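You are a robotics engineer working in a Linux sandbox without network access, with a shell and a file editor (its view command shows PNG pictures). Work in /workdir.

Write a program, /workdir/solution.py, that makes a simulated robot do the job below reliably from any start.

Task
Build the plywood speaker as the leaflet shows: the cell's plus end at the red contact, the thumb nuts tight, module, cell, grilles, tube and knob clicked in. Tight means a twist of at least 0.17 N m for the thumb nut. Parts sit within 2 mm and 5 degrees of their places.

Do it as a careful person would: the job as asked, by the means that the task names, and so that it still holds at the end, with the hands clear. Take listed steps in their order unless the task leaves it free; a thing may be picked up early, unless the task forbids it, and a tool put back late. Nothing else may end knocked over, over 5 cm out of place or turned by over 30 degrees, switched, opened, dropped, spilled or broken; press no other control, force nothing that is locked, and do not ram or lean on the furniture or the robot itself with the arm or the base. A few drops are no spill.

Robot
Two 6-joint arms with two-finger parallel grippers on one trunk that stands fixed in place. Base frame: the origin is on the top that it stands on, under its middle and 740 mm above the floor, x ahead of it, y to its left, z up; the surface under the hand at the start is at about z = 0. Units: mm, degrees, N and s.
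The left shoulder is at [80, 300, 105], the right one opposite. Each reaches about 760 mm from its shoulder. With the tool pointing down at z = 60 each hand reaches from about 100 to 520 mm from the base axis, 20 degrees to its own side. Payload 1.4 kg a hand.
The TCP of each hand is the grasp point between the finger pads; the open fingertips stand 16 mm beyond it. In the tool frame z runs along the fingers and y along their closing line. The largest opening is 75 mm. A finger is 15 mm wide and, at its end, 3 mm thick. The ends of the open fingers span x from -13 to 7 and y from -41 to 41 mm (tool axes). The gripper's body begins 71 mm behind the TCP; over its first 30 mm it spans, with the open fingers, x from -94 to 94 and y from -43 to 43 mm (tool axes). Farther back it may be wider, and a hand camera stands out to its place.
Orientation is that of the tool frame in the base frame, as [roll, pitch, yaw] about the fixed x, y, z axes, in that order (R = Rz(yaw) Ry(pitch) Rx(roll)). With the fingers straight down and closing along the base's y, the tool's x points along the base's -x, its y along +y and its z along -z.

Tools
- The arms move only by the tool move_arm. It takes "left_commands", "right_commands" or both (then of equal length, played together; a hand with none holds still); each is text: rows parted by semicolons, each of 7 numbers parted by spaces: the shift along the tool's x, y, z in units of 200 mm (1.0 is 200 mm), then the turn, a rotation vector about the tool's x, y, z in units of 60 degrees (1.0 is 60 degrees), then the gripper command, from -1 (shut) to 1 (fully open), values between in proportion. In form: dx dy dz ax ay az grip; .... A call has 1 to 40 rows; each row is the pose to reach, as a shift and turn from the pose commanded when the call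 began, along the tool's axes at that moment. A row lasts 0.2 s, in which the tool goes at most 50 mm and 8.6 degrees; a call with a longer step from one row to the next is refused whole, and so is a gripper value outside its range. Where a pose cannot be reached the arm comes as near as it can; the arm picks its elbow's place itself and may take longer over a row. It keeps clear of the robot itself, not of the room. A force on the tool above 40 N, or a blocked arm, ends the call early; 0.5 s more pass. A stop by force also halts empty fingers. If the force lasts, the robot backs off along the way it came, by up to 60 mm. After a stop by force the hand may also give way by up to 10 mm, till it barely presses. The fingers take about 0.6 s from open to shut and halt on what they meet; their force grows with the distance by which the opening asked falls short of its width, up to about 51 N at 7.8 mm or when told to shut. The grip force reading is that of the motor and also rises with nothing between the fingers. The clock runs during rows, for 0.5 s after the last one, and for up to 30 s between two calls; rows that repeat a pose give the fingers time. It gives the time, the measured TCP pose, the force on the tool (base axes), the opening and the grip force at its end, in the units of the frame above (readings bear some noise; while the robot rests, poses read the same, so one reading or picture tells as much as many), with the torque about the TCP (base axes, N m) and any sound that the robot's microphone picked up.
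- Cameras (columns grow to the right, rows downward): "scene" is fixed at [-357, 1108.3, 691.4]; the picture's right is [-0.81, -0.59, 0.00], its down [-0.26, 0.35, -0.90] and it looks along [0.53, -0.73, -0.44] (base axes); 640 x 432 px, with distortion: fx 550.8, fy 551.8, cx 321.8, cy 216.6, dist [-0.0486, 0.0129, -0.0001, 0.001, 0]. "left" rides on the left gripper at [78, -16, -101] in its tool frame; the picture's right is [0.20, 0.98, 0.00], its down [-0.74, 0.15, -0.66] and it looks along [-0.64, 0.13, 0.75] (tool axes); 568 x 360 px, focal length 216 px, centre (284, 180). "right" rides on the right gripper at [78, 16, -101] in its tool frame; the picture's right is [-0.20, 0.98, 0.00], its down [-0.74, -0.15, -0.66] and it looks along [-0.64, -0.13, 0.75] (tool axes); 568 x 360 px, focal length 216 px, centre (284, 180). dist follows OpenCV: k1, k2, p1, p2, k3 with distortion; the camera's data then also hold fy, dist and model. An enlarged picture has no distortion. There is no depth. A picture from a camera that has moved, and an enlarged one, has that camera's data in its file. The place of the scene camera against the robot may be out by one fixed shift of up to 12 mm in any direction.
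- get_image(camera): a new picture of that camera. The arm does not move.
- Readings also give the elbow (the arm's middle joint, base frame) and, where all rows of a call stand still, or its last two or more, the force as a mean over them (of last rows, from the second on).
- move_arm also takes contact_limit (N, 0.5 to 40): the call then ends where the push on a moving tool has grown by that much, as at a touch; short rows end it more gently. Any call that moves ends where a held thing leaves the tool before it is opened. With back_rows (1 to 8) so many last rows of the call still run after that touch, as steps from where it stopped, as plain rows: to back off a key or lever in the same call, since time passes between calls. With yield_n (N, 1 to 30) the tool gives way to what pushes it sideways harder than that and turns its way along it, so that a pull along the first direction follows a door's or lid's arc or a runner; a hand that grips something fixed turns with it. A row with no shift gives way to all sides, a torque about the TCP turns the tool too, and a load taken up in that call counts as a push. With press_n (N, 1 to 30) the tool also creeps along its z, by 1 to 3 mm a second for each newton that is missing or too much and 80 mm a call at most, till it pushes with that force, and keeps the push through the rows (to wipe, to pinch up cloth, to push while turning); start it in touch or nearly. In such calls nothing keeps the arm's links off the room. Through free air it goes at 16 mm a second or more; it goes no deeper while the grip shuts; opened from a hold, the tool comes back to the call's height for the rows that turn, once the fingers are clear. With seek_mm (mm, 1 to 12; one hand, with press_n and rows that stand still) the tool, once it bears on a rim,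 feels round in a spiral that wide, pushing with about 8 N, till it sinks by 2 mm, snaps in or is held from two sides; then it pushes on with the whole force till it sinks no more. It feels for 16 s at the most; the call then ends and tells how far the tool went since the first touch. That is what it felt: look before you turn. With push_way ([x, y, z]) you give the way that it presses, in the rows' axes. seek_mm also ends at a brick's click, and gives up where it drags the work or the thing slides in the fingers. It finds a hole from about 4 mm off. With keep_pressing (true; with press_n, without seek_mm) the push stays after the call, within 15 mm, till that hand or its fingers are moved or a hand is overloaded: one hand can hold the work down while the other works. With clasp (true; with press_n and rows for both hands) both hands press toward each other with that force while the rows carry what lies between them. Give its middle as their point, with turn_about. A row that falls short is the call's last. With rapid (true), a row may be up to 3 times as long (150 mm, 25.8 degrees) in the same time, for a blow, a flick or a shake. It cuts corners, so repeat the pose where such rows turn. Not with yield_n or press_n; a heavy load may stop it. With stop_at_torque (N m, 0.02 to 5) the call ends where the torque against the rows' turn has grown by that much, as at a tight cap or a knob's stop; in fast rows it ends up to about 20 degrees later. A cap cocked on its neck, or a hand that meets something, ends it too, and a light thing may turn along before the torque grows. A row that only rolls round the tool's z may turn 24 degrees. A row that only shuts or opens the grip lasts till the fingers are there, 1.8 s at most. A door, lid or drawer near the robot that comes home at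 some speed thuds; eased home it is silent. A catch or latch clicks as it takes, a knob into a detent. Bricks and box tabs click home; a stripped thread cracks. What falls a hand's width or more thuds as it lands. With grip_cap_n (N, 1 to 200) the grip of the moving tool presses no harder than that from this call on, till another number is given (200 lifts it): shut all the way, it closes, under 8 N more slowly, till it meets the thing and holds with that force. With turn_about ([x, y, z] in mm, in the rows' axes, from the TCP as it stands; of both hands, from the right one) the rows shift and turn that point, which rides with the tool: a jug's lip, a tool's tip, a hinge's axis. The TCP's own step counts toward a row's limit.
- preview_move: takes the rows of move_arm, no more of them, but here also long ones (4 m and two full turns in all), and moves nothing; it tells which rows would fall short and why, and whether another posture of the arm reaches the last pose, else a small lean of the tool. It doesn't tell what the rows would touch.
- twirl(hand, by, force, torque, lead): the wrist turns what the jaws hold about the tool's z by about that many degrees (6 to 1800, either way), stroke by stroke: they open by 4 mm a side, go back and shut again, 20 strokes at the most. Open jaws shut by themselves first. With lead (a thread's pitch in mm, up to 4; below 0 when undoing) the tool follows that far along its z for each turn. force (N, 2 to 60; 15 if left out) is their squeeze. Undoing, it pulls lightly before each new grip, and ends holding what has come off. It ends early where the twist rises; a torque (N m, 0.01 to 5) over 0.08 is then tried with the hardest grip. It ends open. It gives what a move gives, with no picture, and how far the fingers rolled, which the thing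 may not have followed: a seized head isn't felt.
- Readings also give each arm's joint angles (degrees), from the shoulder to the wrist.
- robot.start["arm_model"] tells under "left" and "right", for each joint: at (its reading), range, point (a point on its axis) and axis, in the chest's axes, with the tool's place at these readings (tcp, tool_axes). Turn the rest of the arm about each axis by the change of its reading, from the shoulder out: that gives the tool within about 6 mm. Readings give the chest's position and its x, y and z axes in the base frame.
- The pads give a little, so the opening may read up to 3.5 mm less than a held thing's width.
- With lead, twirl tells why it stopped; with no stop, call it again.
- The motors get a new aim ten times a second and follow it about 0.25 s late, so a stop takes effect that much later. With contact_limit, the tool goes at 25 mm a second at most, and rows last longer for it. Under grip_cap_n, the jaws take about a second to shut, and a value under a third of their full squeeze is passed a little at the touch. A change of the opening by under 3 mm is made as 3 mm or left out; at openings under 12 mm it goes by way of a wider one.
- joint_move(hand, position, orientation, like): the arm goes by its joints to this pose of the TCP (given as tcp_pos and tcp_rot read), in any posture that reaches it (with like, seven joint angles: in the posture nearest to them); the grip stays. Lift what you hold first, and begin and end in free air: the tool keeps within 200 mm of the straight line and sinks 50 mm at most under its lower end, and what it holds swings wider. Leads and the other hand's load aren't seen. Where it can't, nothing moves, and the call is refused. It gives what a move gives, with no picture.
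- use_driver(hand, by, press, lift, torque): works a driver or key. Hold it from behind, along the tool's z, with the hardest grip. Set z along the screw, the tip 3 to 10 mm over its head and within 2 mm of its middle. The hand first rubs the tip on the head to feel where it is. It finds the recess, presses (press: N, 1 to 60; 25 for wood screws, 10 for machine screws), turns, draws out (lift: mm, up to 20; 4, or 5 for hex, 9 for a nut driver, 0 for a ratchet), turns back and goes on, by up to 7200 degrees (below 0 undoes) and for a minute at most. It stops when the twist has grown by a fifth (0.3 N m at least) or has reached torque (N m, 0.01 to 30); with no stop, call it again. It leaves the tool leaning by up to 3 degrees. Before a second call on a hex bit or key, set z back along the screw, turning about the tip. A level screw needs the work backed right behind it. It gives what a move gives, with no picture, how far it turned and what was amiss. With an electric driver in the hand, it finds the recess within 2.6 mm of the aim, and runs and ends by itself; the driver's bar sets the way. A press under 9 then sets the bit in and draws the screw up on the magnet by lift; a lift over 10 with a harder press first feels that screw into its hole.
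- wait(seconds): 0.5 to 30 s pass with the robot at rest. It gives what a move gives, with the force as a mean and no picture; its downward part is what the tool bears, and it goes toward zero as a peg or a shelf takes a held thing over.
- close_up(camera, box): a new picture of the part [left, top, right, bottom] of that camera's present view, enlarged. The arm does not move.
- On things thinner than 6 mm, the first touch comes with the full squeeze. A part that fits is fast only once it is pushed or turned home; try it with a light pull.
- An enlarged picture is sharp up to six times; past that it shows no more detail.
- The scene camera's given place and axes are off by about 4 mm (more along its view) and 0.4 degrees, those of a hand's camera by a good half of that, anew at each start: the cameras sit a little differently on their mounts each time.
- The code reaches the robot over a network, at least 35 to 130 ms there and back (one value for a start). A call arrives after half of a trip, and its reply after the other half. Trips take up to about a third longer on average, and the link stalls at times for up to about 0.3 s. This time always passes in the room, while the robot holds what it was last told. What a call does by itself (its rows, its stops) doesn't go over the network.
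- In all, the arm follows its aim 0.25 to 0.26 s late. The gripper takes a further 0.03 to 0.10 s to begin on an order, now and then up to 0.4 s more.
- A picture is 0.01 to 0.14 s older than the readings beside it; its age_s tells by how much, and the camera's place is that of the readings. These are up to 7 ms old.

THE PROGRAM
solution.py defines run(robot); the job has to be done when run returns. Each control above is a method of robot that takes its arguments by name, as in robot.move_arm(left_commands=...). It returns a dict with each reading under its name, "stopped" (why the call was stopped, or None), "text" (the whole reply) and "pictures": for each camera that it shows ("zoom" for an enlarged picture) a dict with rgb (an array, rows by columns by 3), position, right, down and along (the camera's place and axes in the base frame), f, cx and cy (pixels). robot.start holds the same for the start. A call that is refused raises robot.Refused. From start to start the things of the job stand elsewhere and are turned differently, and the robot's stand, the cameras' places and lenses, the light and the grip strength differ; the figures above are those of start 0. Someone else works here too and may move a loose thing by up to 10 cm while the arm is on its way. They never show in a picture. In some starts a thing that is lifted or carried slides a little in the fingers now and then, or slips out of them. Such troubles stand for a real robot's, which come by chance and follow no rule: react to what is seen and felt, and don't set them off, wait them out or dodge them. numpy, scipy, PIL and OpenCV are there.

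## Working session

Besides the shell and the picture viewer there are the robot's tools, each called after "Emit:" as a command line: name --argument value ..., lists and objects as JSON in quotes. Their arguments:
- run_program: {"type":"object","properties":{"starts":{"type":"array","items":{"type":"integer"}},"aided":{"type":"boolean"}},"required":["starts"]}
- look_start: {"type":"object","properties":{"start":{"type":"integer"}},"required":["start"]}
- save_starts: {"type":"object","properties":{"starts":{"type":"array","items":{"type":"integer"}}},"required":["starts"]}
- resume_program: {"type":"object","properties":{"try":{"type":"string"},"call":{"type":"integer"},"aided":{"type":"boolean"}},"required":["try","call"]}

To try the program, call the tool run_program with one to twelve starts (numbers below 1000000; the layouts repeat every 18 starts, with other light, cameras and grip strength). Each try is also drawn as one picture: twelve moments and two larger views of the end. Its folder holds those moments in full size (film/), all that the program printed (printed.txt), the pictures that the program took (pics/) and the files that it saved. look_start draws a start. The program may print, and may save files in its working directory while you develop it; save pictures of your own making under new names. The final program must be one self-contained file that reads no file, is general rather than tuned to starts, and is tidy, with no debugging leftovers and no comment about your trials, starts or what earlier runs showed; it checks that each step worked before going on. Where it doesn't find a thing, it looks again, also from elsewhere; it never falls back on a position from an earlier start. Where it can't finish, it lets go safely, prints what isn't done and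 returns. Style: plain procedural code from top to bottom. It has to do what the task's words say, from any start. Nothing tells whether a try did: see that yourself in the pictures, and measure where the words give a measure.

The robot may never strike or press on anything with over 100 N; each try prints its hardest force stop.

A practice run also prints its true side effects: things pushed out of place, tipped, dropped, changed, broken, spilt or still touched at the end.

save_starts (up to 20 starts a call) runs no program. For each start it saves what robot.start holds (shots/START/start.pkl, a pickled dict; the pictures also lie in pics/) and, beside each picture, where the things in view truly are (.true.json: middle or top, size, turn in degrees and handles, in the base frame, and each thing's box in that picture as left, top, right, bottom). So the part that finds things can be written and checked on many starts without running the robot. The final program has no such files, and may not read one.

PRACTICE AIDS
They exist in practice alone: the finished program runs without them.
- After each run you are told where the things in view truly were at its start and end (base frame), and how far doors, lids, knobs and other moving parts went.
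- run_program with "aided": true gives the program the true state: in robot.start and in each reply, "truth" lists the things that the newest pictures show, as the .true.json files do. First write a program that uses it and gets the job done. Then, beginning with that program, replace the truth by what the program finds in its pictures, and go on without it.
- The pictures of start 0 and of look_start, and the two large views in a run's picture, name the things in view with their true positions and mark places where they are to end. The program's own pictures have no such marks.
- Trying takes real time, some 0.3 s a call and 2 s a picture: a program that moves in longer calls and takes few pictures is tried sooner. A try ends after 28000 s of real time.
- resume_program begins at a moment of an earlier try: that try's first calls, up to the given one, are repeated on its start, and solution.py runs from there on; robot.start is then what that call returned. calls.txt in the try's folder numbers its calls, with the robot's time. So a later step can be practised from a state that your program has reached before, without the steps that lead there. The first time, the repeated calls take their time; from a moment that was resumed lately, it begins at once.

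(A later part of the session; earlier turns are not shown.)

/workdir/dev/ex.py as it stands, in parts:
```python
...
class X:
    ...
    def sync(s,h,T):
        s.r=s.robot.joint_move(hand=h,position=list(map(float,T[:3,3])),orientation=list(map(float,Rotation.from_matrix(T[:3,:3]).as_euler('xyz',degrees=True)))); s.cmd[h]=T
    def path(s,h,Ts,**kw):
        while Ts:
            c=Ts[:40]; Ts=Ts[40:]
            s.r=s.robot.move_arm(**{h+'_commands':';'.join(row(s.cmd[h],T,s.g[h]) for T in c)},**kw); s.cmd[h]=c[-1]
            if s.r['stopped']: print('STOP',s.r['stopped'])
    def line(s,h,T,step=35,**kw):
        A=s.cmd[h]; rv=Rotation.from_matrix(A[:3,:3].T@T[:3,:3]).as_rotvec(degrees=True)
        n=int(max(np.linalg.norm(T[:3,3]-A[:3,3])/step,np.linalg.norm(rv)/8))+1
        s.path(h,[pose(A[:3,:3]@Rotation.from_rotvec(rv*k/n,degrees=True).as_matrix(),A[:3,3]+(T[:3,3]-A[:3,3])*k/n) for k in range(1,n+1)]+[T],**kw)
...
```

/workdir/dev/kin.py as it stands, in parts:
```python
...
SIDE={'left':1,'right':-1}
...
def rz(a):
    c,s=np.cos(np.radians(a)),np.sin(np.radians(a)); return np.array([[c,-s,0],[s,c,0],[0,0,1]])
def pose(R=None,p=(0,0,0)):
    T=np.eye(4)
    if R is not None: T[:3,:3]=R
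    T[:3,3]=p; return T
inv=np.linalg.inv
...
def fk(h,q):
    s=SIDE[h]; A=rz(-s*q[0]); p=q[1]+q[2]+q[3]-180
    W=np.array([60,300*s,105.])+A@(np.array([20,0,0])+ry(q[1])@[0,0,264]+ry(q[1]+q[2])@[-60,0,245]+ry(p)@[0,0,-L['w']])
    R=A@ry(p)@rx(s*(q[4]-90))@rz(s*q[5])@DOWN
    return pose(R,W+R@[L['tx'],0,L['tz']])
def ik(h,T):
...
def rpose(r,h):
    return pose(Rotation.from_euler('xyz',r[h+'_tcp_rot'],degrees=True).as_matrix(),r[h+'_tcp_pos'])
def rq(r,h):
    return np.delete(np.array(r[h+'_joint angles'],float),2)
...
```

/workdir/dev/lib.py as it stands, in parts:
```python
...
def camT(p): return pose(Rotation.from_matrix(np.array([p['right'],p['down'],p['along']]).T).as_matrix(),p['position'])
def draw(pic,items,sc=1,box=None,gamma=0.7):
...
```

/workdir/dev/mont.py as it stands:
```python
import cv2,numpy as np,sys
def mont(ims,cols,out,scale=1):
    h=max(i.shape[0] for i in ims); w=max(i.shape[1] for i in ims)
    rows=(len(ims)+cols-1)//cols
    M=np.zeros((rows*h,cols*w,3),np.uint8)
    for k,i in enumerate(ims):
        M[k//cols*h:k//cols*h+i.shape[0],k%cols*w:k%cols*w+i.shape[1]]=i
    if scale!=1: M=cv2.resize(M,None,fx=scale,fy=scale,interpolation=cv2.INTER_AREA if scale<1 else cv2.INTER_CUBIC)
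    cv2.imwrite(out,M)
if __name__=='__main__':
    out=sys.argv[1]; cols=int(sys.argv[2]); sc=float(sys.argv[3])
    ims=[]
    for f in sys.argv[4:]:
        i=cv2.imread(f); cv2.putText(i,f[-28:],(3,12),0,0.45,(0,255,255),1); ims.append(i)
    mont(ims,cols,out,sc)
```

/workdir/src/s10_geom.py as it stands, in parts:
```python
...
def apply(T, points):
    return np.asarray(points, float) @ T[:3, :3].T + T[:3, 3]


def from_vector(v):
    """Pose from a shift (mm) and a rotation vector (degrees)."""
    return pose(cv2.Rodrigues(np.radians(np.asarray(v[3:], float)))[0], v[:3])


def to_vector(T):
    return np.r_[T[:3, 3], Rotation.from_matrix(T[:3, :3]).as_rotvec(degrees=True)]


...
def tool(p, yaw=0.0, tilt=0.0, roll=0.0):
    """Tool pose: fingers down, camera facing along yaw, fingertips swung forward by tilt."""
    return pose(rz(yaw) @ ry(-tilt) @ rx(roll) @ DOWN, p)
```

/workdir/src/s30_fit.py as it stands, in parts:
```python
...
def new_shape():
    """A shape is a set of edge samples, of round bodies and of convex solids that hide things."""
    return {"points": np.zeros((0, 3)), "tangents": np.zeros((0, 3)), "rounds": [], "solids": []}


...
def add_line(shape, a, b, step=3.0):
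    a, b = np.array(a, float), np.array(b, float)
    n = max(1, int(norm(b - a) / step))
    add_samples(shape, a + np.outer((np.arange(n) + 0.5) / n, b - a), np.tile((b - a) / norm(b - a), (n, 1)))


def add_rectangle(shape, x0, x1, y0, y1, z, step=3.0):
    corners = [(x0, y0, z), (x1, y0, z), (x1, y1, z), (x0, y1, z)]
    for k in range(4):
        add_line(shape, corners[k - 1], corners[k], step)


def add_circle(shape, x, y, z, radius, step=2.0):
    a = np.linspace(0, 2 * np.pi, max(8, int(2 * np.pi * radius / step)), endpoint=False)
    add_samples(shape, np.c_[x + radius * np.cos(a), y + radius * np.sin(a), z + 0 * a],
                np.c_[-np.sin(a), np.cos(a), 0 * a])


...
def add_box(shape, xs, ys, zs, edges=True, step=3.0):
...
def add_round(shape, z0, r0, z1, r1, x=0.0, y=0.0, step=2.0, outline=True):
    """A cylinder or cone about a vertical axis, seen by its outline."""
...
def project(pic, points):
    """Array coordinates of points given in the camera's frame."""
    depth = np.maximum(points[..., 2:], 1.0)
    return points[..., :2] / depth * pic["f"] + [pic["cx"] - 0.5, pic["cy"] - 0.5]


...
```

```bash
cd /workdir; cat > src/s40_shapes.py <<'E'
# ---------------------------------------------------------------- the parts' shapes

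def cabinet_shape():
    """Origin in the middle of the rim; +x points to the red contact, +y to the cell's side."""
    s = new_shape()
    add_rectangle(s, -135, 135, -52, 52, 0, 3)
    add_rectangle(s, -135, 135, -52, 52, -52, 8)
    add_box(s, (-135, 135), (-52, 52), (-52, -45.8), edges=False)
    add_box(s, (-12.8, 12.8), (-16, -10), (-45.7, -22.3), edges=False)
    add_rectangle(s, -12.8, 12.8, -16, -10, -22.3, 2)
    for a in (-1, 1):
        add_box(s, (-135, 135), (46 * a, 52 * a), (-52, 0), edges=False)
        add_box(s, (129 * a, 135 * a), (-52, 52), (-52, 0), edges=False)
        for z, step in ((0, 3), (-45.7, 8)):
            add_line(s, (-116, 46 * a, z), (116, 46 * a, z), step)
            add_line(s, (129 * a, -33, z), (129 * a, 33, z), step)
        add_box(s, (34.4 * a, 36.5 * a), (12, 32), (-45.7, -26), edges=False)
        add_rectangle(s, 34.4 * a, 36.5 * a, 12, 32, -26, 2)
        for y in (12, 32):
            add_line(s, (35.4 * a, y, -45.7), (35.4 * a, y, -26), 3)
        add_circle(s, 19 * a, -34, -22, 3.5)
        for b in (-1, 1):
            add_line(s, (135 * a, 52 * b, -52), (135 * a, 52 * b, 0), 4)
            add_box(s, (117 * a, 129 * a), (34 * b, 46 * b), (-45.7, -0.2), edges=False)
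            for end in ((117 * a, 46 * b, -0.2), (129 * a, 34 * b, -0.2), (117 * a, 34 * b, -45.7)):
                add_line(s, (117 * a, 34 * b, -0.2), end, 3)
            add_round(s, 0, 2.45, 13, 2.45, 123 * a, 40 * b)
            for x0, x1 in ((37.5, 39.7), (48.3, 50.5)):
                add_rectangle(s, x0 * a, x1 * a, 41.4 * b, 46 * b, -1, 2)
    return s


CABINET = cabinet_shape()
E
cat > dev/ident.py <<'E'
from lib import *
from kin import fk,ik,rpose,rq
import sys
C=pose(rz(-90),[210,-27,72])
for run in sys.argv[1:]:
    log=pickle.load(open(run+'/log.pkl','rb')); out=[]
    for e in log:
        if e['tag']=='grip': continue
        p=e['pic']; h=e['h']; G=inv(camT(p))@C
        r=fit(p,CABINET,G,[9,9,7,2.5,2.5,2.5])
        out.append(dict(h=h,tag=e['tag'],share=r['share'],count=r['count'],T=r['T'],info=r['info'],q=ik(h,rpose(e['r'],h)),qr=rq(e['r'],h),qc=ik(h,e['cmd']),X=inv(rpose(e['r'],h))@camT(p)))
        del p['tones']; p.pop('distances',0)
    pickle.dump(out,open(run+'/id.pkl','wb'))
E
cd dev; python3 ident.py ../runs/006_start1 & python3 ident.py ../runs/006_start19; wait; cat > id2.py <<'E'
from lib import *
from kin import fk,ik
C=pose(rz(-90),[210,-27,72])
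out=pickle.load(open('../runs/006_start1/id.pkl','rb'))
for h in('left',):
    O=[o for o in out if o['h']==h]; X=from_vector(np.mean([to_vector(o['X']) for o in O],0))
    for o in O:
        qt=ik(h,C@inv(o['T'])@inv(X))
        print(o['tag'],'%.2f'%o['share'],np.round(o['q']),'true-read',qt-o['q'],'cmd-read',o['qc']-o['q'])
E
python3 id2.py
```

```text
rand 0.86 [ 53.  17.  83.  73. 110.  65.] true-read [-2.5  -0.96  2.81 -1.9  -2.36 -5.81] cmd-read [ 0.41  1.07 -1.24 -0.36  0.76  0.97]
rand 0.59 [ 51.  16.  82.  82. 103. -58.] true-read [-0.43  1.93 -1.5   0.74 -0.72 -3.42] cmd-read [-0.51 -1.24 -0.67  0.5  -0.68 -1.11]
rand 0.45 [ 52. -19. 118.  73.  87.   2.] true-read [-2.38  1.28  0.05  0.24 -1.45 -5.27] cmd-read [ 0.32 -0.53  0.82 -0.82 -0.78  0.7 ]
rand 0.77 [ 61.  29.  66.  76.  83. -30.] true-read [-1.1   2.02 -1.65  1.33 -0.59 -3.6 ] cmd-read [ 0.41  0.64 -0.44  0.26 -0.6  -0.67]
rand 0.78 [ 60. -17. 113.  74.  94. -24.] true-read [-1.58  1.39  0.01 -0.16 -1.28 -4.77] cmd-read [-0.28 -0.36  0.67 -0.72  0.67  0.74]
rand 0.44 [ 46.  -8. 113.  77.  99. -41.] true-read [-0.09 -0.78 -3.64  6.88  1.82 -1.7 ] cmd-read [-0.36  0.49 -0.87  0.55  0.85 -0.71]
rand 0.45 [ 41.  -3. 106.  82.  85. -78.] true-read [-1.77 -1.5   1.56 -1.34 -1.8  -2.43] cmd-read [-0.33  0.71 -1.1   0.68 -0.45 -0.79]
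rand 0.53 [ 64.   1. 102.  82.  98.   6.] true-read [-1.99  1.22 -0.16  0.23 -1.12 -4.52] cmd-read [ 0.49  0.55 -0.99 -0.44  0.8   0.82]
rand 0.81 [ 59.  21.  73.  83.  68. -82.] true-read [-0.03  1.95 -1.62  1.08 -0.45 -2.91] cmd-read [-0.5   0.94 -0.89  0.62 -1.   -1.04]
rand 0.65 [ 50.   0.  95.  78.  91. -26.] true-read [-0.73  1.24 -0.49  0.45 -0.85 -3.69] cmd-read [-0.37 -0.94  0.67 -0.61  0.86  0.97]
rand 0.76 [ 46.  -0.  97.  73.  78. -61.] true-read [ 0.04  1.37 -0.71  0.41 -0.25 -3.02] cmd-read [-0.4  -0.9   0.6  -0.53 -0.58 -1.13]
rand 0.63 [ 47.   7.  88.  83.  75. -89.] true-read [-0.01  1.88 -1.55  0.95 -0.37 -2.82] cmd-read [ 0.27  1.13 -1.52  1.07 -0.76 -1.05]
rand 0.47 [ 63. -16. 118.  73.  99.   9.] true-read [-2.57  0.9   0.21  0.08 -1.57 -5.35] cmd-read [ 0.75 -0.6   0.76 -0.6   0.92  1.17]
rand 0.79 [ 61. -24. 122.  73.  98. -19.] true-read [-1.85  1.23  0.34 -0.59 -1.17 -4.86] cmd-read [-0.63 -0.66  0.73  0.58 -0.5  -1.15]
rand 0.61 [ 57.  25.  73.  75.  98. -98.] true-read [-0.12  2.28 -2.14  1.54 -0.75 -3.18] cmd-read [-0.5   0.69 -0.57  0.29 -0.18 -1.05]
rand 0.53 [ 48.  -5. 111.  76.  98. -54.] true-read [-0.35  1.45 -0.6  -0.03 -0.39 -3.47] cmd-read [-0.36 -0.78  0.56  0.42 -0.02  1.03]
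rand 0.75 [ 50.  -0. 100.  66.  81. -20.] true-read [-1.21  1.36 -0.49  0.46 -0.83 -4.01] cmd-read [ 0.23  0.56 -0.87 -0.71 -0.95  0.68]
rand 0.70 [ 50. -17. 111.  78.  96. -35.] true-read [-0.95  1.09 -0.36  0.37 -0.92 -3.86] cmd-read [-0.12 -0.58  0.87  0.5   0.87 -0.68]
rand 0.82 [ 61.   2.  96.  61.  78. -47.] true-read [-0.75  1.61 -0.87  0.92 -0.38 -3.53] cmd-read [ 0.16  0.95 -1.5  -0.33 -0.99 -0.91]
rand 0.68 [59.  2. 95. 74. 83. -2.] true-read [-1.05  1.34 -0.12  0.37 -0.93 -4.  ] cmd-read [-0.41 -0.48 -0.93  0.66  0.51  0.83]
rand 0.66 [ 43.  11.  91.  77.  77. -42.] true-read [-0.11  0.91 -0.56  0.05 -0.12 -2.93] cmd-read [-0.46  0.92 -1.2   0.76 -0.85 -1.15]
rand 0.56 [ 27.  -3. 103.  77.  92. -93.] true-read [ 0.18  2.07 -0.59  0.17 -1.75 -2.56] cmd-read [-0.42 -0.76  0.64 -0.42  0.86 -0.9 ]
rand 0.47 [ 35. -22. 118.  67.  87. -36.] true-read [-1.35  1.44 -0.32 -0.03 -1.19 -4.12] cmd-read [ 0.32 -0.73  0.9  -0.98 -0.58  0.9 ]
rand 0.82 [ 71.  26.  71.  83.  81. -52.] true-read [-0.83  1.6  -0.63  0.32 -0.39 -3.26] cmd-read [ 0.14  1.04 -1.22  0.95 -0.57 -1.  ]
rand 0.63 [ 51.  16.  80.  80.  81. -91.] true-read [ 0.05  2.08 -1.76  1.19 -0.63 -2.87] cmd-read [-0.32 -1.09  0.47 -0.38  0.53 -0.79]
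rand 0.45 [ 65.  -5. 107.  74. 100.  14.] true-read [-2.18  1.01  0.18  0.12 -1.33 -4.88] cmd-read [ 0.43 -0.93  0.8  -0.52  0.87  0.97]
j0 0.75 [58. 22. 77. 81. 90. -4.] true-read [-1.27  1.22 -0.47  0.34 -0.62 -3.72] cmd-read [ 0.32  1.1  -1.1   0.73 -0.35 -0.68]
j0 0.76 [58. 22. 77. 81. 90. -4.] true-read [-0.97  1.23 -0.5   0.37 -0.69 -3.75] cmd-read [-0.65  1.08 -1.08  0.73 -0.45 -0.75]
j0 0.71 [56. 22. 76. 81. 90. -4.] true-read [-0.9   1.18 -0.41  0.35 -0.63 -3.68] cmd-read [-0.28  0.68 -0.63  0.38 -0.37 -0.48]
j0 0.68 [54. 22. 77. 81. 90. -4.] true-read [-0.89  1.17 -0.54  0.43 -0.6  -3.62] cmd-read [-0.35  0.61 -0.66  0.38 -0.38 -0.45]
j0 0.65 [53. 22. 77. 81. 90. -4.] true-read [-0.84  1.47 -0.95  0.71 -0.56 -3.68] cmd-read [-0.39  0.66 -0.74  0.41 -0.38 -0.49]
j0 0.67 [54. 22. 77. 81. 90. -4.] true-read [-1.28  1.52 -0.91  0.7  -0.65 -3.68] cmd-read [ 0.36  0.72 -0.74  0.45 -0.37 -0.44]
j0 0.69 [55. 22. 76. 81. 90. -4.] true-read [-1.19  1.07 -0.34  0.3  -0.54 -3.62] cmd-read [ 0.26  0.62 -0.57  0.38 -0.37 -0.44]
j1 0.65 [55. 25. 77. 81. 90. -4.] true-read [-1.23  1.33 -0.7   0.49 -0.51 -3.59] cmd-read [ 0.21  0.96 -0.66  0.32 -0.37 -0.49]
j1 0.66 [55. 25. 76. 81. 90. -4.] true-read [-1.21  1.37 -0.68  0.51 -0.52 -3.58] cmd-read [ 0.23 -0.49 -0.64  0.35 -0.36 -0.47]
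j1 0.68 [55. 24. 76. 81. 90. -4.] true-read [-1.29  1.31 -0.48  0.38 -0.64 -3.74] cmd-read [ 0.19 -0.95 -0.52  0.29 -0.38 -0.52]
j1 0.69 [55. 23. 76. 81. 90. -4.] true-read [-1.24  1.31 -0.45  0.26 -0.6  -3.72] cmd-read [ 0.19 -1.16 -0.54  0.23 -0.4  -0.51]
j1 0.70 [55. 21. 76. 81. 90. -4.] true-read [-1.11  1.17 -0.33  0.28 -0.46 -3.6 ] cmd-read [ 0.28 -0.97 -0.51  0.3  -0.27 -0.42]
j1 0.70 [55. 21. 76. 81. 90. -4.] true-read [-1.21  1.21 -0.49  0.41 -0.59 -3.71] cmd-read [ 0.19  0.54 -0.61  0.4  -0.37 -0.51]
j1 0.69 [55. 22. 76. 81. 90. -4.] true-read [-1.24  1.25 -0.54  0.41 -0.65 -3.75] cmd-read [ 0.21  0.96 -0.53  0.29 -0.35 -0.49]
j2 0.70 [55. 22. 79. 81. 90. -4.] true-read [-1.25  0.99 -0.26  0.13 -0.54 -3.61] cmd-read [ 0.17  0.96  0.31  0.25 -0.31 -0.43]
j2 0.69 [55. 22. 78. 81. 90. -4.] true-read [-1.25  1.11 -0.39  0.18 -0.53 -3.63] cmd-read [ 0.16  0.81 -0.79  0.2  -0.29 -0.44]
j2 0.69 [55. 22. 77. 81. 90. -4.] true-read [-1.27  1.21 -0.54  0.34 -0.64 -3.69] cmd-read [ 0.12  0.84 -0.89  0.28 -0.38 -0.48]
j2 0.70 [55. 22. 76. 81. 90. -4.] true-read [-1.21  1.3  -0.61  0.54 -0.56 -3.64] cmd-read [ 0.18  0.83 -1.2   0.3  -0.3  -0.42]
j2 0.71 [55. 22. 74. 81. 90. -4.] true-read [-1.15  1.25 -0.54  0.59 -0.52 -3.69] cmd-read [ 0.19  0.82 -1.25  0.35 -0.3  -0.51]
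j2 0.71 [55. 22. 74. 81. 90. -4.] true-read [-1.19  1.15 -0.44  0.46 -0.55 -3.64] cmd-read [ 0.15  0.75  0.21  0.27 -0.31 -0.45]
j2 0.70 [55. 22. 76. 81. 90. -4.] true-read [-1.25  1.3  -0.66  0.57 -0.62 -3.72] cmd-read [ 0.14  0.78  0.18  0.27 -0.31 -0.47]
j3 0.70 [55. 22. 76. 83. 90. -4.] true-read [-1.19  1.14 -0.41  0.2  -0.53 -3.56] cmd-read [ 0.14  0.75  0.15  0.93 -0.29 -0.36]
j3 0.71 [55. 22. 76. 83. 90. -4.] true-read [-1.15  1.1  -0.37  0.4  -0.45 -3.51] cmd-read [ 0.13  0.81  0.06 -0.45 -0.28 -0.37]
j3 0.69 [55. 22. 76. 82. 90. -4.] true-read [-1.22  1.17 -0.53  0.52 -0.62 -3.71] cmd-read [ 0.1   0.76  0.   -0.34 -0.37 -0.5 ]
j3 0.70 [55. 22. 76. 80. 90. -4.] true-read [-1.31  1.35 -0.71  0.7  -0.73 -3.84] cmd-read [ 0.07  0.77 -0.   -0.34 -0.37 -0.54]
j3 0.70 [55. 22. 76. 79. 90. -4.] true-read [-1.32  1.41 -0.76  0.8  -0.72 -3.84] cmd-read [ 0.04  0.79  0.01 -0.27 -0.36 -0.57]
j3 0.70 [55. 22. 76. 79. 90. -4.] true-read [-1.22  1.35 -0.66  0.57 -0.58 -3.76] cmd-read [ 0.09  0.82 -0.03  0.94 -0.27 -0.52]
j3 0.70 [55. 22. 76. 80. 90. -4.] true-read [-1.28  1.25 -0.55  0.43 -0.68 -3.73] cmd-read [ 0.02  0.78 -0.05  0.8  -0.39 -0.48]
j4 0.68 [55. 22. 76. 81. 92. -4.] true-read [-1.3   1.22 -0.55  0.4  -0.84 -3.71] cmd-read [ 0.07  0.69  0.04  0.54  0.59 -0.43]
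j4 0.68 [55. 22. 76. 81. 92. -4.] true-read [-1.28  1.36 -0.75  0.54 -0.67 -3.73] cmd-read [ 0.06  0.79 -0.14  0.61 -0.72 -0.44]
j4 0.70 [55. 22. 76. 81. 91. -4.] true-read [-1.2   1.23 -0.58  0.44 -0.57 -3.65] cmd-read [ 0.08  0.77 -0.11  0.59 -0.61 -0.42]
j4 0.72 [55. 22. 76. 81. 89. -4.] true-read [-1.19  1.22 -0.48  0.39 -0.54 -3.68] cmd-read [ 0.08  0.72 -0.    0.52 -0.61 -0.42]
j4 0.75 [55. 22. 76. 81. 88. -4.] true-read [-1.11  1.08 -0.34  0.3  -0.4  -3.57] cmd-read [ 0.06  0.73 -0.07  0.58 -0.81 -0.44]
j4 0.74 [55. 22. 76. 81. 88. -4.] true-read [-1.05  1.1  -0.35  0.32 -0.52 -3.51] cmd-read [ 0.13  0.74 -0.07  0.59  0.6  -0.37]
j4 0.72 [55. 22. 76. 81. 89. -4.] true-read [-1.18  1.17 -0.45  0.36 -0.75 -3.68] cmd-read [ 0.06  0.74 -0.15  0.57  0.68 -0.44]
j5 0.72 [55. 22. 76. 81. 89. -2.] true-read [-1.15  1.21 -0.51  0.41 -0.72 -3.8 ] cmd-read [ 0.1   0.67 -0.09  0.5   0.64  0.8 ]
j5 0.71 [55. 22. 76. 81. 89. -2.] true-read [-1.09  1.13 -0.42  0.34 -0.65 -3.64] cmd-read [ 0.12  0.67 -0.1   0.5   0.64 -0.68]
j5 0.71 [55. 22. 76. 81. 89. -3.] true-read [-1.17  1.2  -0.51  0.49 -0.73 -3.66] cmd-read [ 0.06  0.69 -0.16  0.63  0.57 -1.04]
j5 0.72 [55. 22. 76. 81. 89. -5.] true-read [-1.14  1.13 -0.38  0.27 -0.73 -3.62] cmd-read [ 0.09  0.66 -0.08  0.47  0.6  -0.71]
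j5 0.73 [55. 22. 76. 81. 89. -7.] true-read [-1.06  1.14 -0.38  0.24 -0.7  -3.64] cmd-read [ 0.16  0.68 -0.09  0.44  0.62 -0.84]
j5 0.73 [55. 22. 76. 81. 89. -7.] true-read [-1.1   1.18 -0.44  0.28 -0.78 -3.72] cmd-read [ 0.17  0.7  -0.14  0.47  0.62  0.67]
j5 0.72 [55. 22. 76. 81. 89. -5.] true-read [-1.1   1.18 -0.46  0.34 -0.67 -3.77] cmd-read [ 0.1   0.7  -0.16  0.51  0.6   0.7 ]
```

```bash
cd /workdir/dev; cat > id3.py <<'E'
from lib import *
from kin import fk,ik,SIDE
from scipy.optimize import least_squares
C=pose(rz(-90),[210,-27,72])
def model(h,o,x,X):
    q=o['q']; r=np.radians
    m2=math.sin(r(q[1])); m3=math.sin(r(q[1]+q[2]-13.8)); m4=math.sin(r(q[1]+q[2]+q[3]))
    e=x[:6]+[0,x[12]*m2+x[13]*(m3-1),x[14]*(m3-1),x[15]*m4,x[16]*math.sin(r(q[4]-90)),0]+x[17:23]*np.clip((o['qc']-q)/0.3,-1,1)+x[29:35]*(q-[55,10,90,75,90,-30])/100
    return pose(None,[60,300*SIDE[h],0])@from_vector(x[23:29])@pose(None,[-60,-300*SIDE[h],0])@fk(h,q+e)@from_vector(x[35:41])@X@from_vector(x[6:12])
for run in('006_start1','006_start19'):
  out=pickle.load(open(f'../runs/{run}/id.pkl','rb'))
  for h in('left','right'):
    O=[o for o in out if o['h']==h and o['share']>0.46]; X=from_vector(np.mean([to_vector(o['X']) for o in O],0))
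    O=[o for o in O if o['tag']=='rand']+[o for o in O if o['tag']!='rand'][::3]
    for name,idx in(('off+cam',range(12)),('+sag',range(17)),('+play',range(23)),('+base',range(29)),('+gain',range(35))):
        idx=list(idx)
        def errs(v):
            x=np.zeros(41); x[idx]=v
            return np.array([to_vector(inv(o['T'])@inv(model(h,o,x,X))@C) for o in O])
        def res(v):
            return np.r_[np.concatenate([np.linalg.cholesky(inv(inv(o['info'])*2+np.diag([.05,.05,.05,.003,.003,.003]))).T@e for o,e in zip(O,errs(v))]),v/4]
        s=least_squares(res,np.zeros(len(idx)),loss='cauchy',f_scale=2)
        E=errs(s.x); print(run,h,name,round(s.cost,1),'med',np.median(np.abs(E),0),'p90',np.percentile(np.abs(E),90,axis=0))
        if name in('+play','+gain'): print('    off',s.x[:6],'cam',s.x[6:12],'sag',s.x[12:17],'play',s.x[17:23],s.x[23:])
E
python3 id3.py
```

```text
006_start1 left off+cam 364.6 med [0.45 0.76 0.48 0.23 0.09 0.19] p90 [1.94 2.09 1.32 0.65 0.44 0.48]
006_start1 left +sag 342.1 med [0.42 0.61 0.36 0.29 0.15 0.18] p90 [1.59 1.9  1.29 0.49 0.39 0.45]
006_start1 left +play 236.0 med [0.37 0.35 0.25 0.22 0.13 0.11] p90 [1.36 0.81 1.31 0.49 0.39 0.21]
    off [-0.76  0.94 -0.9   1.27 -0.96 -4.04] cam [ 1.74 -0.9   4.59 -0.12  0.46 -0.36] sag [-0.06 -3.87 -3.77  1.36 -0.69] play [-0.21 -0.05 -0.04 -0.04 -0.11 -0.09] []
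006_start1 left +base 124.7 med [0.25 0.33 0.19 0.16 0.09 0.07] p90 [0.61 0.76 0.68 0.53 0.19 0.19]
006_start1 left +gain 120.7 med [0.29 0.25 0.15 0.15 0.08 0.06] p90 [0.62 0.64 0.57 0.53 0.22 0.17]
    off [-0.31  0.43 -0.28  1.31 -1.64 -4.11] cam [ 1.9  -1.37  4.48 -0.14  0.43 -0.66] sag [-0.    1.49 -0.01  1.72 -1.75] play [-0.19 -0.06 -0.02 -0.03 -0.09 -0.08] [ 6.07 -0.25 -1.39  0.38 -0.98  0.31 -0.09  0.91  0.37  1.04  1.39  0.05]
006_start1 right off+cam 290.6 med [0.34 0.44 0.26 0.19 0.14 0.12] p90 [0.85 1.24 1.01 0.56 0.48 0.34]
006_start1 right +sag 240.9 med [0.33 0.41 0.28 0.19 0.08 0.12] p90 [0.93 0.97 0.76 0.47 0.29 0.36]
006_start1 right +play 155.6 med [0.4  0.19 0.29 0.16 0.07 0.07] p90 [0.77 0.55 0.81 0.41 0.27 0.14]
    off [-0.17 -0.11 -0.18  0.42 -0.53  1.19] cam [ 0.18 -5.22 -5.   -0.77  0.01 -0.02] sag [ 0.31  4.69  1.83  1.33 -0.93] play [-0.18 -0.01 -0.05 -0.04 -0.08 -0.06] []
006_start1 right +base 81.0 med [0.29 0.19 0.17 0.1  0.04 0.03] p90 [0.73 0.37 0.41 0.26 0.15 0.11]
006_start1 right +gain 76.7 med [0.22 0.18 0.15 0.11 0.03 0.04] p90 [0.59 0.38 0.38 0.27 0.12 0.1 ]
    off [-0.15  0.4   0.11 -0.13 -0.86  0.85] cam [-0.05 -3.28 -5.64 -0.48  0.08  0.37] sag [ 0.77  0.67  1.36  1.4  -1.68] play [-0.17 -0.04 -0.03 -0.06 -0.07 -0.04] [ 0.98 -1.25 -0.7   0.16 -1.   -0.15  0.11 -0.95 -0.22  0.88  1.39  0.05]
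006_start19 left off+cam 406.1 med [0.41 0.61 0.28 0.22 0.11 0.14] p90 [1.94 2.13 1.78 0.63 0.44 0.59]
006_start19 left +sag 358.3 med [0.44 0.64 0.43 0.22 0.11 0.15] p90 [1.74 1.88 1.43 0.48 0.36 0.55]
006_start19 left +play 270.5 med [0.38 0.34 0.33 0.17 0.1  0.14] p90 [1.74 0.99 1.51 0.5  0.34 0.38]
    off [-0.71  0.86 -1.    1.32 -0.92 -2.05] cam [ 0.18 -0.06  0.46 -0.24 -0.95  1.21] sag [ 0.12 -2.14 -4.32  2.08 -0.68] play [-0.2  -0.04 -0.   -0.01 -0.09 -0.01] []
006_start19 left +base 166.6 med [0.23 0.3  0.18 0.09 0.06 0.09] p90 [0.89 0.68 1.26 0.38 0.22 0.25]
006_start19 left +gain 156.7 med [0.27 0.33 0.17 0.1  0.07 0.07] p90 [0.84 0.77 0.99 0.34 0.25 0.28]
    off [-0.31 -0.48  0.5   0.3  -1.87 -2.03] cam [ 0.23 -0.12  0.14 -0.27 -0.99  1.05] sag [ 0.81  0.67 -0.43  2.53 -0.79] play [-0.18 -0.04 -0.   -0.02 -0.07  0.02] [ 5.47  2.74  3.33  1.23 -0.58  0.31 -0.47 -0.88  0.18  2.21 -0.05  0.2 ]
006_start19 right off+cam 305.2 med [0.32 0.47 0.34 0.21 0.14 0.13] p90 [0.87 1.49 1.03 0.54 0.39 0.42]
006_start19 right +sag 266.3 med [0.37 0.47 0.34 0.18 0.09 0.12] p90 [0.86 1.05 0.9  0.49 0.3  0.43]
006_start19 right +play 204.0 med [0.31 0.28 0.35 0.2  0.08 0.1 ] p90 [0.67 0.79 0.93 0.49 0.31 0.26]
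    off [-0.19 -0.07 -0.27  0.49 -0.52  1.05] cam [ 0.24 -3.94 -0.95 -0.42 -0.12  0.01] sag [ 0.3   3.69  1.5   1.17 -0.8 ] play [-0.18 -0.04 -0.05 -0.03 -0.05  0.  ] []
006_start19 right +base 122.9 med [0.21 0.24 0.19 0.11 0.05 0.08] p90 [0.63 0.62 0.43 0.29 0.11 0.21]
006_start19 right +gain 111.9 med [0.23 0.24 0.18 0.1  0.04 0.07] p90 [0.63 0.59 0.42 0.28 0.13 0.16]
    off [-0.17  0.44 -0.02 -0.14 -0.84  0.59] cam [-0.09 -1.66 -1.81 -0.09 -0.1   0.51] sag [ 1.26 -0.25  2.15  1.3  -1.43] play [-0.17 -0.05 -0.03 -0.04 -0.03  0.01] [ 0.48 -1.55 -0.72  0.14 -1.03 -0.16 -0.05 -1.78 -0.08  0.96  1.18  0.22]
```

```bash
cd /workdir
cd dev; cat > id4.py <<'E'
from lib import *
from kin import fk,ik,SIDE,rpose
def jac(h,q):
    T=fk(h,q); J=[]
    for j in range(6):
        U=fk(h,q+np.eye(6)[j]*.01); J.append(np.r_[(U[:3,3]-T[:3,3])/1000,Rotation.from_matrix(U[:3,:3]@T[:3,:3].T).as_rotvec()]/np.radians(.01))
    return np.array(J).T
ims=[]
for run in('006_start1','006_start19'):
  log=pickle.load(open(f'../runs/{run}/log.pkl','rb'))
  for h in SIDE:
    O=[e for e in log if e['h']==h]
    d=np.array([ik(h,e['cmd'])-ik(h,rpose(e['r'],h)) for e in O]); t=np.array([jac(h,ik(h,rpose(e['r'],h))).T@np.r_[e['r'][h+'_ft_force'],e['r'][h+'_moment']] for e in O])
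    F=np.array([np.polyfit(d[:,j],t[:,j],1) for j in range(6)])
    print(h,'K Nm/rad',np.degrees(F[:,0]),'zero at',-F[:,1]/F[:,0],'res deg',np.array([np.std(t[:,j]-np.polyval(F[j],d[:,j]))/F[j,0] for j in range(6)]))
    print([ (e['r'][h+'_finger_gap'],e['r'][h+'_finger_force']) for e in O if e['tag']=='grip'])
    if run=='006_start1':
        G=[e for e in O if e['tag']=='grip']
        ims+=[draw(G[0]['pic'],[],1,gamma=.5),draw(G[2]['zoom'],[],1,gamma=.5),draw(G[4]['zoom'],[],1,gamma=.5)]
mont(ims,3,'../v/a.png')
E
python3 id4.py
```

```text
left K Nm/rad [-16.9    7.44 -55.53  18.54  -4.    -3.99] zero at [-0.17 -0.03 -0.08 -0.11  0.39 -0.22] res deg [-0.66  2.18 -0.37  1.51 -1.56 -0.93]
[(75.0, 0.0), (49.0, 0.0), (23.0, 0.1), (11.0, 0.0), (0.0, 42.0)]
right K Nm/rad [-19.18   3.5  -55.41  -1.19   1.58  -2.41] zero at [-0.06  0.02 -0.01  5.81 -0.28  0.01] res deg [ -0.45   5.62  -0.34 -23.14   3.74  -1.43]
[(75.0, 0.1), (49.0, 0.1), (23.0, 0.0), (11.0, 0.1), (0.0, 41.8)]
left K Nm/rad [-24.62   2.41 -57.42  11.16  -1.57  -4.12] zero at [-0.06  0.25 -0.   -0.62  0.42 -0.09] res deg [-0.45  7.93 -0.36  2.51 -4.43 -0.88]
[(75.0, 0.0), (49.0, 0.1), (23.0, 0.2), (11.0, 0.0), (0.0, 41.6)]
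right K Nm/rad [-19.3    6.69 -54.51  -4.33   0.56  -3.02] zero at [-0.12  0.12  0.    2.   -1.28 -0.06] res deg [-0.49  2.87 -0.37 -6.22 10.55 -1.14]
[(75.0, 0.1), (49.0, 0.1), (23.0, 0.1), (11.0, 0.1), (0.0, 41.6)]
```

View /workdir/v/a.png

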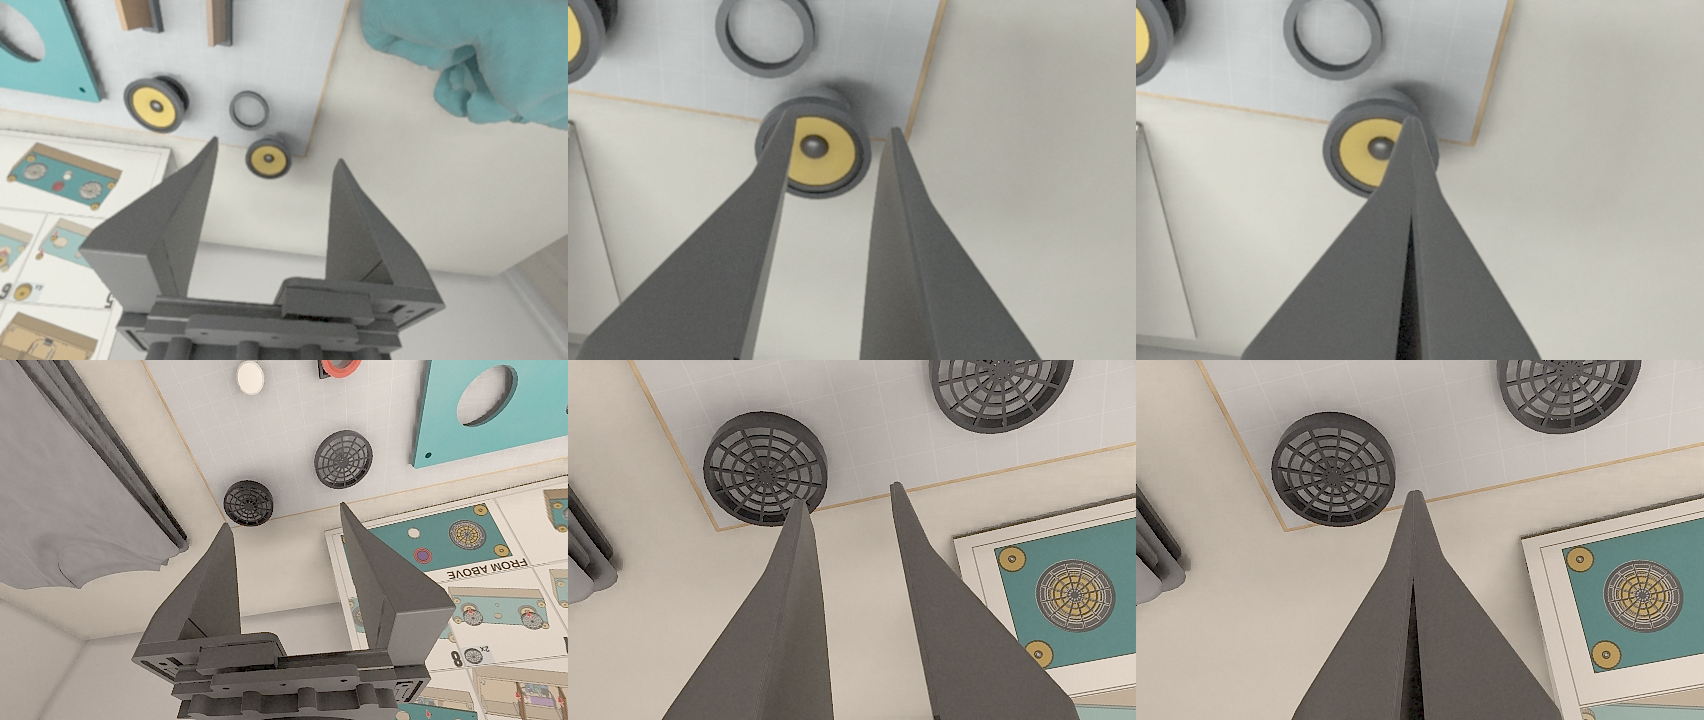

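```bash
cd /workdir; cat > solution.py <<'E'
import sys; sys.path.insert(0,'/workdir/dev')
from ex import *
def run(robot):
    x=X(robot); log=[]
    def rec(h,tag,pic=None): log.append(dict(h=h,tag=tag,pic=pic,cmd=x.cmd[h],r={k:v for k,v in x.r.items() if k not in('pictures','text')}))
    x.sync('left',tool([370,295,140])); x.sync('right',tool([370,-295,140]))
    S=robot.start['pictures']['scene']
    def zoom(P,w=62):
        d=np.array(P)-S['position']; u=S['cx']+S['f']*(d@S['right'])/(d@S['along']); v=S['cy']+S['f']*(d@S['down'])/(d@S['along'])
        return robot.close_up(camera='scene',box=[u-w,v-w,u+w,v+w])['pictures']['zoom']
    for yaw in(-52,38,-97):
        x.line('left',tool([330,300,150],yaw)); rec('left','view',zoom([330,300,230],75))
    x.line('left',tool([330,300,150],0))
    h='right'; x.g[h]=-0.9
    x.line(h,tool([200,-120,140],60)); x.line(h,tool([110,-90,100],40)); x.line(h,tool([110,-90,30],40))
    for z in(25,20,15,10,5,0,-5,-10,-15):
        x.path(h,[tool([110,-90,z],40)]*3); rec(h,'press'); print(z,x.r[h+'_tcp_pos'],x.r[h+'_tcp_rot'],x.r[h+'_ft_force'],x.r[h+'_moment'],x.r['stopped'])
        if x.r['stopped'] or np.linalg.norm(x.r[h+'_ft_force'])>25: break
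    for d,yaw in(((6,0),40),((-6,0),40),((0,6),40),((0,-6),40),((0,0),46),((0,0),34)):
        x.path(h,[tool([110+d[0],-90+d[1],z],yaw)]*3); rec(h,'press'); print(d,x.r[h+'_tcp_pos'],x.r[h+'_tcp_rot'],x.r[h+'_ft_force'],x.r[h+'_moment'],x.r['stopped'])
    x.line(h,tool([110,-90,40],40))
    x.line(h,tool([110,-90,0],40),contact_limit=4); print(x.r['text']); 
    x.r=robot.wait(seconds=1); print(x.r[h+'_tcp_pos'],x.r[h+'_ft_force'])
    x.r=robot.move_arm(right_commands='0 0 -0.1 0 0 0 -0.9;0 0 -0.1 0 0 0 -0.9'); print(x.r[h+'_tcp_pos'],x.r[h+'_tcp_rot'])
    x.sync(h,tool([110,-90,60],40)); print(x.r['t'],x.r[h+'_tcp_pos'],x.r[h+'_tcp_rot'])
    pickle.dump(log,open('log.pkl','wb'))
E
```

```text
(no output)
```

Emit:
run_program --starts '[0]'

```text
start 0: the program ran to its end; ended at 47 s after 32 calls; force stops 0; side effects: none; picture: runs/007_start0/film.png
truly, at the start (base frame, mm): speaker cabinet middle [260.0, 123.0, 49.0], turned -90.0 degrees; speaker front panel middle [410.0, 123.0, 24.0], turned -90.0 degrees; partition middle [340.0, 323.0, 34.0], turned -90.0 degrees; loudspeaker driver middle [448.0, 323.0, 28.0], turned -90.0 degrees; partition middle [340.0, 383.0, 34.0], turned -90.0 degrees; loudspeaker driver middle [466.0, 523.0, 21.0], turned 174.0 degrees; amplifier module middle [230.0, 328.0, 39.0], turned -90.0 degrees; rechargeable cell middle [230.0, 418.0, 22.0], turned -90.0 degrees; thumb nut middle [242.0, -172.0, 19.0], turned -127.0 degrees; thumb nut middle [306.0, -183.0, 19.0], turned -146.0 degrees; grille middle [464.0, -64.0, 16.0], turned -161.0 degrees; grille middle [492.0, -192.0, 16.0], turned 109.0 degrees; round knob middle [360.0, -160.0, 19.0], turned 16.0 degrees; folded grey t-shirt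 middle [364.0, -441.0, 29.0], turned -89.0 degrees; folded grey t-shirt middle [381.0, -436.0, 9.0], turned -91.0 degrees; project board middle [340.0, 123.0, 12.0], turned -90.0 degrees
truly, at the end (base frame, mm): speaker cabinet middle [260.0, 123.0, 49.0], turned -90.0 degrees; speaker front panel middle [410.0, 123.0, 24.0], turned -90.0 degrees; partition middle [340.0, 323.0, 34.0], turned -90.0 degrees; loudspeaker driver middle [448.0, 323.0, 28.0], turned -90.0 degrees; partition middle [340.0, 383.0, 34.0], turned -90.0 degrees; loudspeaker driver middle [466.0, 523.0, 21.0], turned 174.0 degrees; amplifier module middle [230.0, 328.0, 39.0], turned -90.0 degrees; rechargeable cell middle [230.0, 418.0, 22.0], turned -90.0 degrees; thumb nut middle [305.0, -82.0, 19.0], turned -63.0 degrees; thumb nut middle [242.0, -172.0, 19.0], turned -127.0 degrees; thumb nut middle [306.0, -183.0, 19.0], turned -146.0 degrees; grille middle [464.0, -64.0, 16.0], turned -161.0 degrees; grille middle [492.0, -192.0, 16.0], turned 109.0 degrees; bass tube middle [350.0, -82.0, 26.0], turned -90.0 degrees; round knob middle [360.0, -160.0, 19.0], turned 16.0 degrees; project board middle [340.0, 123.0, 12.0], turned -90.0 degrees
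, -139.7] [1.1, 0.2, 0.9] [0.01, 0.05, 0.01] None
20 [109.5, -86.9, 25.1] [179.1, 0.3, -139.7] [-0.3, -0.2, 1.7] [-0.03, 0.04, 0.03] None
15 [109.7, -87.1, 20.0] [179.1, 0.3, -139.7] [-0.1, 0.4, 1.1] [-0.03, 0.03, 0.01] None
10 [109.1, -88.0, 15.7] [179.2, 0.1, -139.7] [0.0, 0.1, 5.5] [0.01, -0.01, 0.01] None
5 [108.9, -87.9, 15.6] [179.2, 0.1, -139.7] [0.4, -1.4, 8.8] [-0.05, -0.05, 0.01] None
0 [109.0, -87.9, 15.5] [179.2, 0.1, -139.7] [0.4, 0.8, 15.3] [-0.02, -0.05, -0.02] None
-5 [108.9, -87.8, 15.3] [179.2, 0.1, -139.7] [1.4, -0.7, 19.0] [-0.01, 0.0, -0.02] None
-10 [109.0, -87.6, 15.2] [179.0, 0.0, -139.8] [1.6, -1.2, 22.5] [-0.01, -0.04, 0.0] None
-15 [108.7, -87.4, 14.8] [178.9, -0.1, -139.7] [1.2, -1.3, 27.8] [-0.03, -0.05, -0.04] None
(6, 0) [109.6, -87.2, 14.5] [177.7, -0.9, -140.0] [-0.9, -2.5, 24.7] [-0.03, -0.02, 0.0] None
(-6, 0) [107.9, -88.4, 14.0] [178.8, 0.3, -139.6] [4.8, -3.0, 27.1] [-0.01, -0.01, 0.02] None
(0, 6) [107.5, -88.0, 13.5] [179.2, -0.5, -139.6] [0.2, -5.2, 27.3] [0.04, -0.06, -0.02] None
(0, -6) [109.1, -88.8, 13.0] [178.1, 0.7, -139.9] [1.0, -2.3, 27.1] [0.01, -0.05, -0.06] None
(0, 0) [107.6, -88.4, 13.4] [178.1, -0.1, -135.2] [0.1, -4.5, 27.3] [0.02, -0.06, -0.1] None
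(0, 0) [108.6, -87.5, 13.8] [178.5, -0.4, -144.3] [2.6, -3.4, 26.1] [0.1, -0.03, 0.09] None
STOP stopped in row 2 (right hand): the force on the tool changed by as much as was asked; the commanded pose now lies on the row's line, as far along as the tool got
t: 43.3
left_tcp_pos: [329.7, 298.3, 150.7]
left_tcp_rot: [-179.6, 0.4, 179.4]
left_ft_force: [0.2, 0.1, -0.2]
left_moment: [0.01, 0.01, -0.03]
left_finger_gap: 75.0
left_finger_force: 0.0
left_joint angles: [0.2, 9.0, 0.0, 89.0, 81.6, 89.6, -0.5]
left_elbow: [120.9, 299.9, 366.0]
right_tcp_pos: [109.5, -88.7, 16.2]
right_tcp_rot: [179.2, -0.3, -140.8]
right_ft_force: [0.6, -0.2, 1.9]
right_moment: [0.03, 0.03, -0.01]
right_finger_gap: 3.9
right_finger_force: 0.4
right_joint angles: [70.2, 1.6, 0.0, 128.8, 49.5, 89.2, 31.0]
right_elbow: [69.1, -274.1, 369.0]
right joints allow a turn about the tool's z of: [90.0, -160.0]
chest position: [0.0, 0.0, 105.0]
chest axes: [[1.0, 0.0, 0.0], [0.0, 1.0, 0.0], [0.0, 0.0, 1.0]]
stopped in row 2 (right hand): the force on the tool changed by as much as was asked; the commanded pose now lies on the row's line, as far along as the tool got
[109.6, -88.8, 16.2] [0.0, -0.2, 1.4]
[108.5, -91.8, 31.2] [179.7, -0.8, -140.5]
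47.0 [110.3, -88.1, 54.5] [179.4, 0.0, -140.5]
```

```bash
cd /workdir/dev; cat > id5.py <<'E'
from lib import *
from kin import fk,ik,SIDE,rpose
exec(open('id4.py').read().split('ims=[]')[0].split('rpose\n')[1])
log=pickle.load(open('../runs/007_start0/log.pkl','rb'))
h='right'
for e in [e for e in log if e['tag']=='press'][2:]:
    q=ik(h,rpose(e['r'],h)); print(ik(h,e['cmd'])-q, -jac(h,q).T@np.r_[e['r'][h+'_ft_force'],e['r'][h+'_moment']])
ims=[]
for e in [e for e in log if e['tag']=='view']:
    p=e['pic']; im=draw(p,[],1.3,gamma=.45); T=inv(camT(p))@rpose(e['r'],'left')
    def ln(a,b,c):
        u=(project(p,apply(T,[a,b]))+.5)*1.3; cv2.line(im,tuple(map(int,u[0])),tuple(map(int,u[1])),c,1,cv2.LINE_AA)
    for z in(16,-71,-101,-166):
        ln((-100,0,z),(100,0,z),(0,0,255)); ln((0,-100,z),(0,100,z),(0,255,0))
        for k in range(-100,101,20): ln((k,0,z),(k,0,z-3),(0,0,255)); ln((0,k,z),(0,k,z-3),(0,255,0))
    ln((0,0,16),(0,0,-200),(255,0,0)); ims.append(im)
mont(ims,3,'../v/a.png',0.8)
E
python3 id5.py
```

```text
[ 0.08  0.6   0.7  -0.59  0.63  0.38] [-0.05  0.21  0.29  0.01  0.08 -0.01]
[ 0.03  0.71  0.74 -0.96  0.64  0.33] [-0.01  1.1   1.09 -0.16  0.13  0.  ]
[-0.02  1.27  1.41 -2.2   0.64  0.28] [ 0.14  1.59  1.22 -0.63  0.01  0.06]
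[ 0.    1.86  2.07 -3.44  0.64  0.3 ] [ 0.07  3.08  3.21 -0.34  0.3  -0.04]
[-0.02  2.46  2.7  -4.67  0.64  0.27] [ 0.35  3.7   3.52 -0.74  0.2   0.03]
[ 0.14  3.08  3.32 -5.9   0.86  0.34] [ 0.4   4.37  4.05 -0.95  0.2   0.07]
[ 0.14  3.66  3.92 -7.11  1.    0.43] [ 0.36  5.38  4.95 -1.21  0.38  0.01]
[ 0.03  3.79  3.48 -6.92  2.45  0.  ] [-0.07  4.59  3.67 -1.57  0.67  0.01]
[ 1.25  3.81  3.66 -6.61  0.88  1.64] [ 1.14  5.18  4.71 -1.24 -0.26  0.23]
[ 0.32  4.39  2.64 -7.06  0.94  0.71] [ 0.31  4.96  3.42 -2.14  0.32  0.14]
[ 0.09  3.61  3.73 -5.79  1.3   0.18] [ 0.38  5.15  4.6  -1.27  0.37  0.01]
[ 0.7   4.11  3.03 -6.4   1.75 -0.51] [ 0.34  4.99  3.67 -1.97  0.36  0.01]
[ 0.23  3.47  3.82 -6.8   1.47  1.92] [ 0.63  5.01  4.25 -1.34  0.16  0.25]
```

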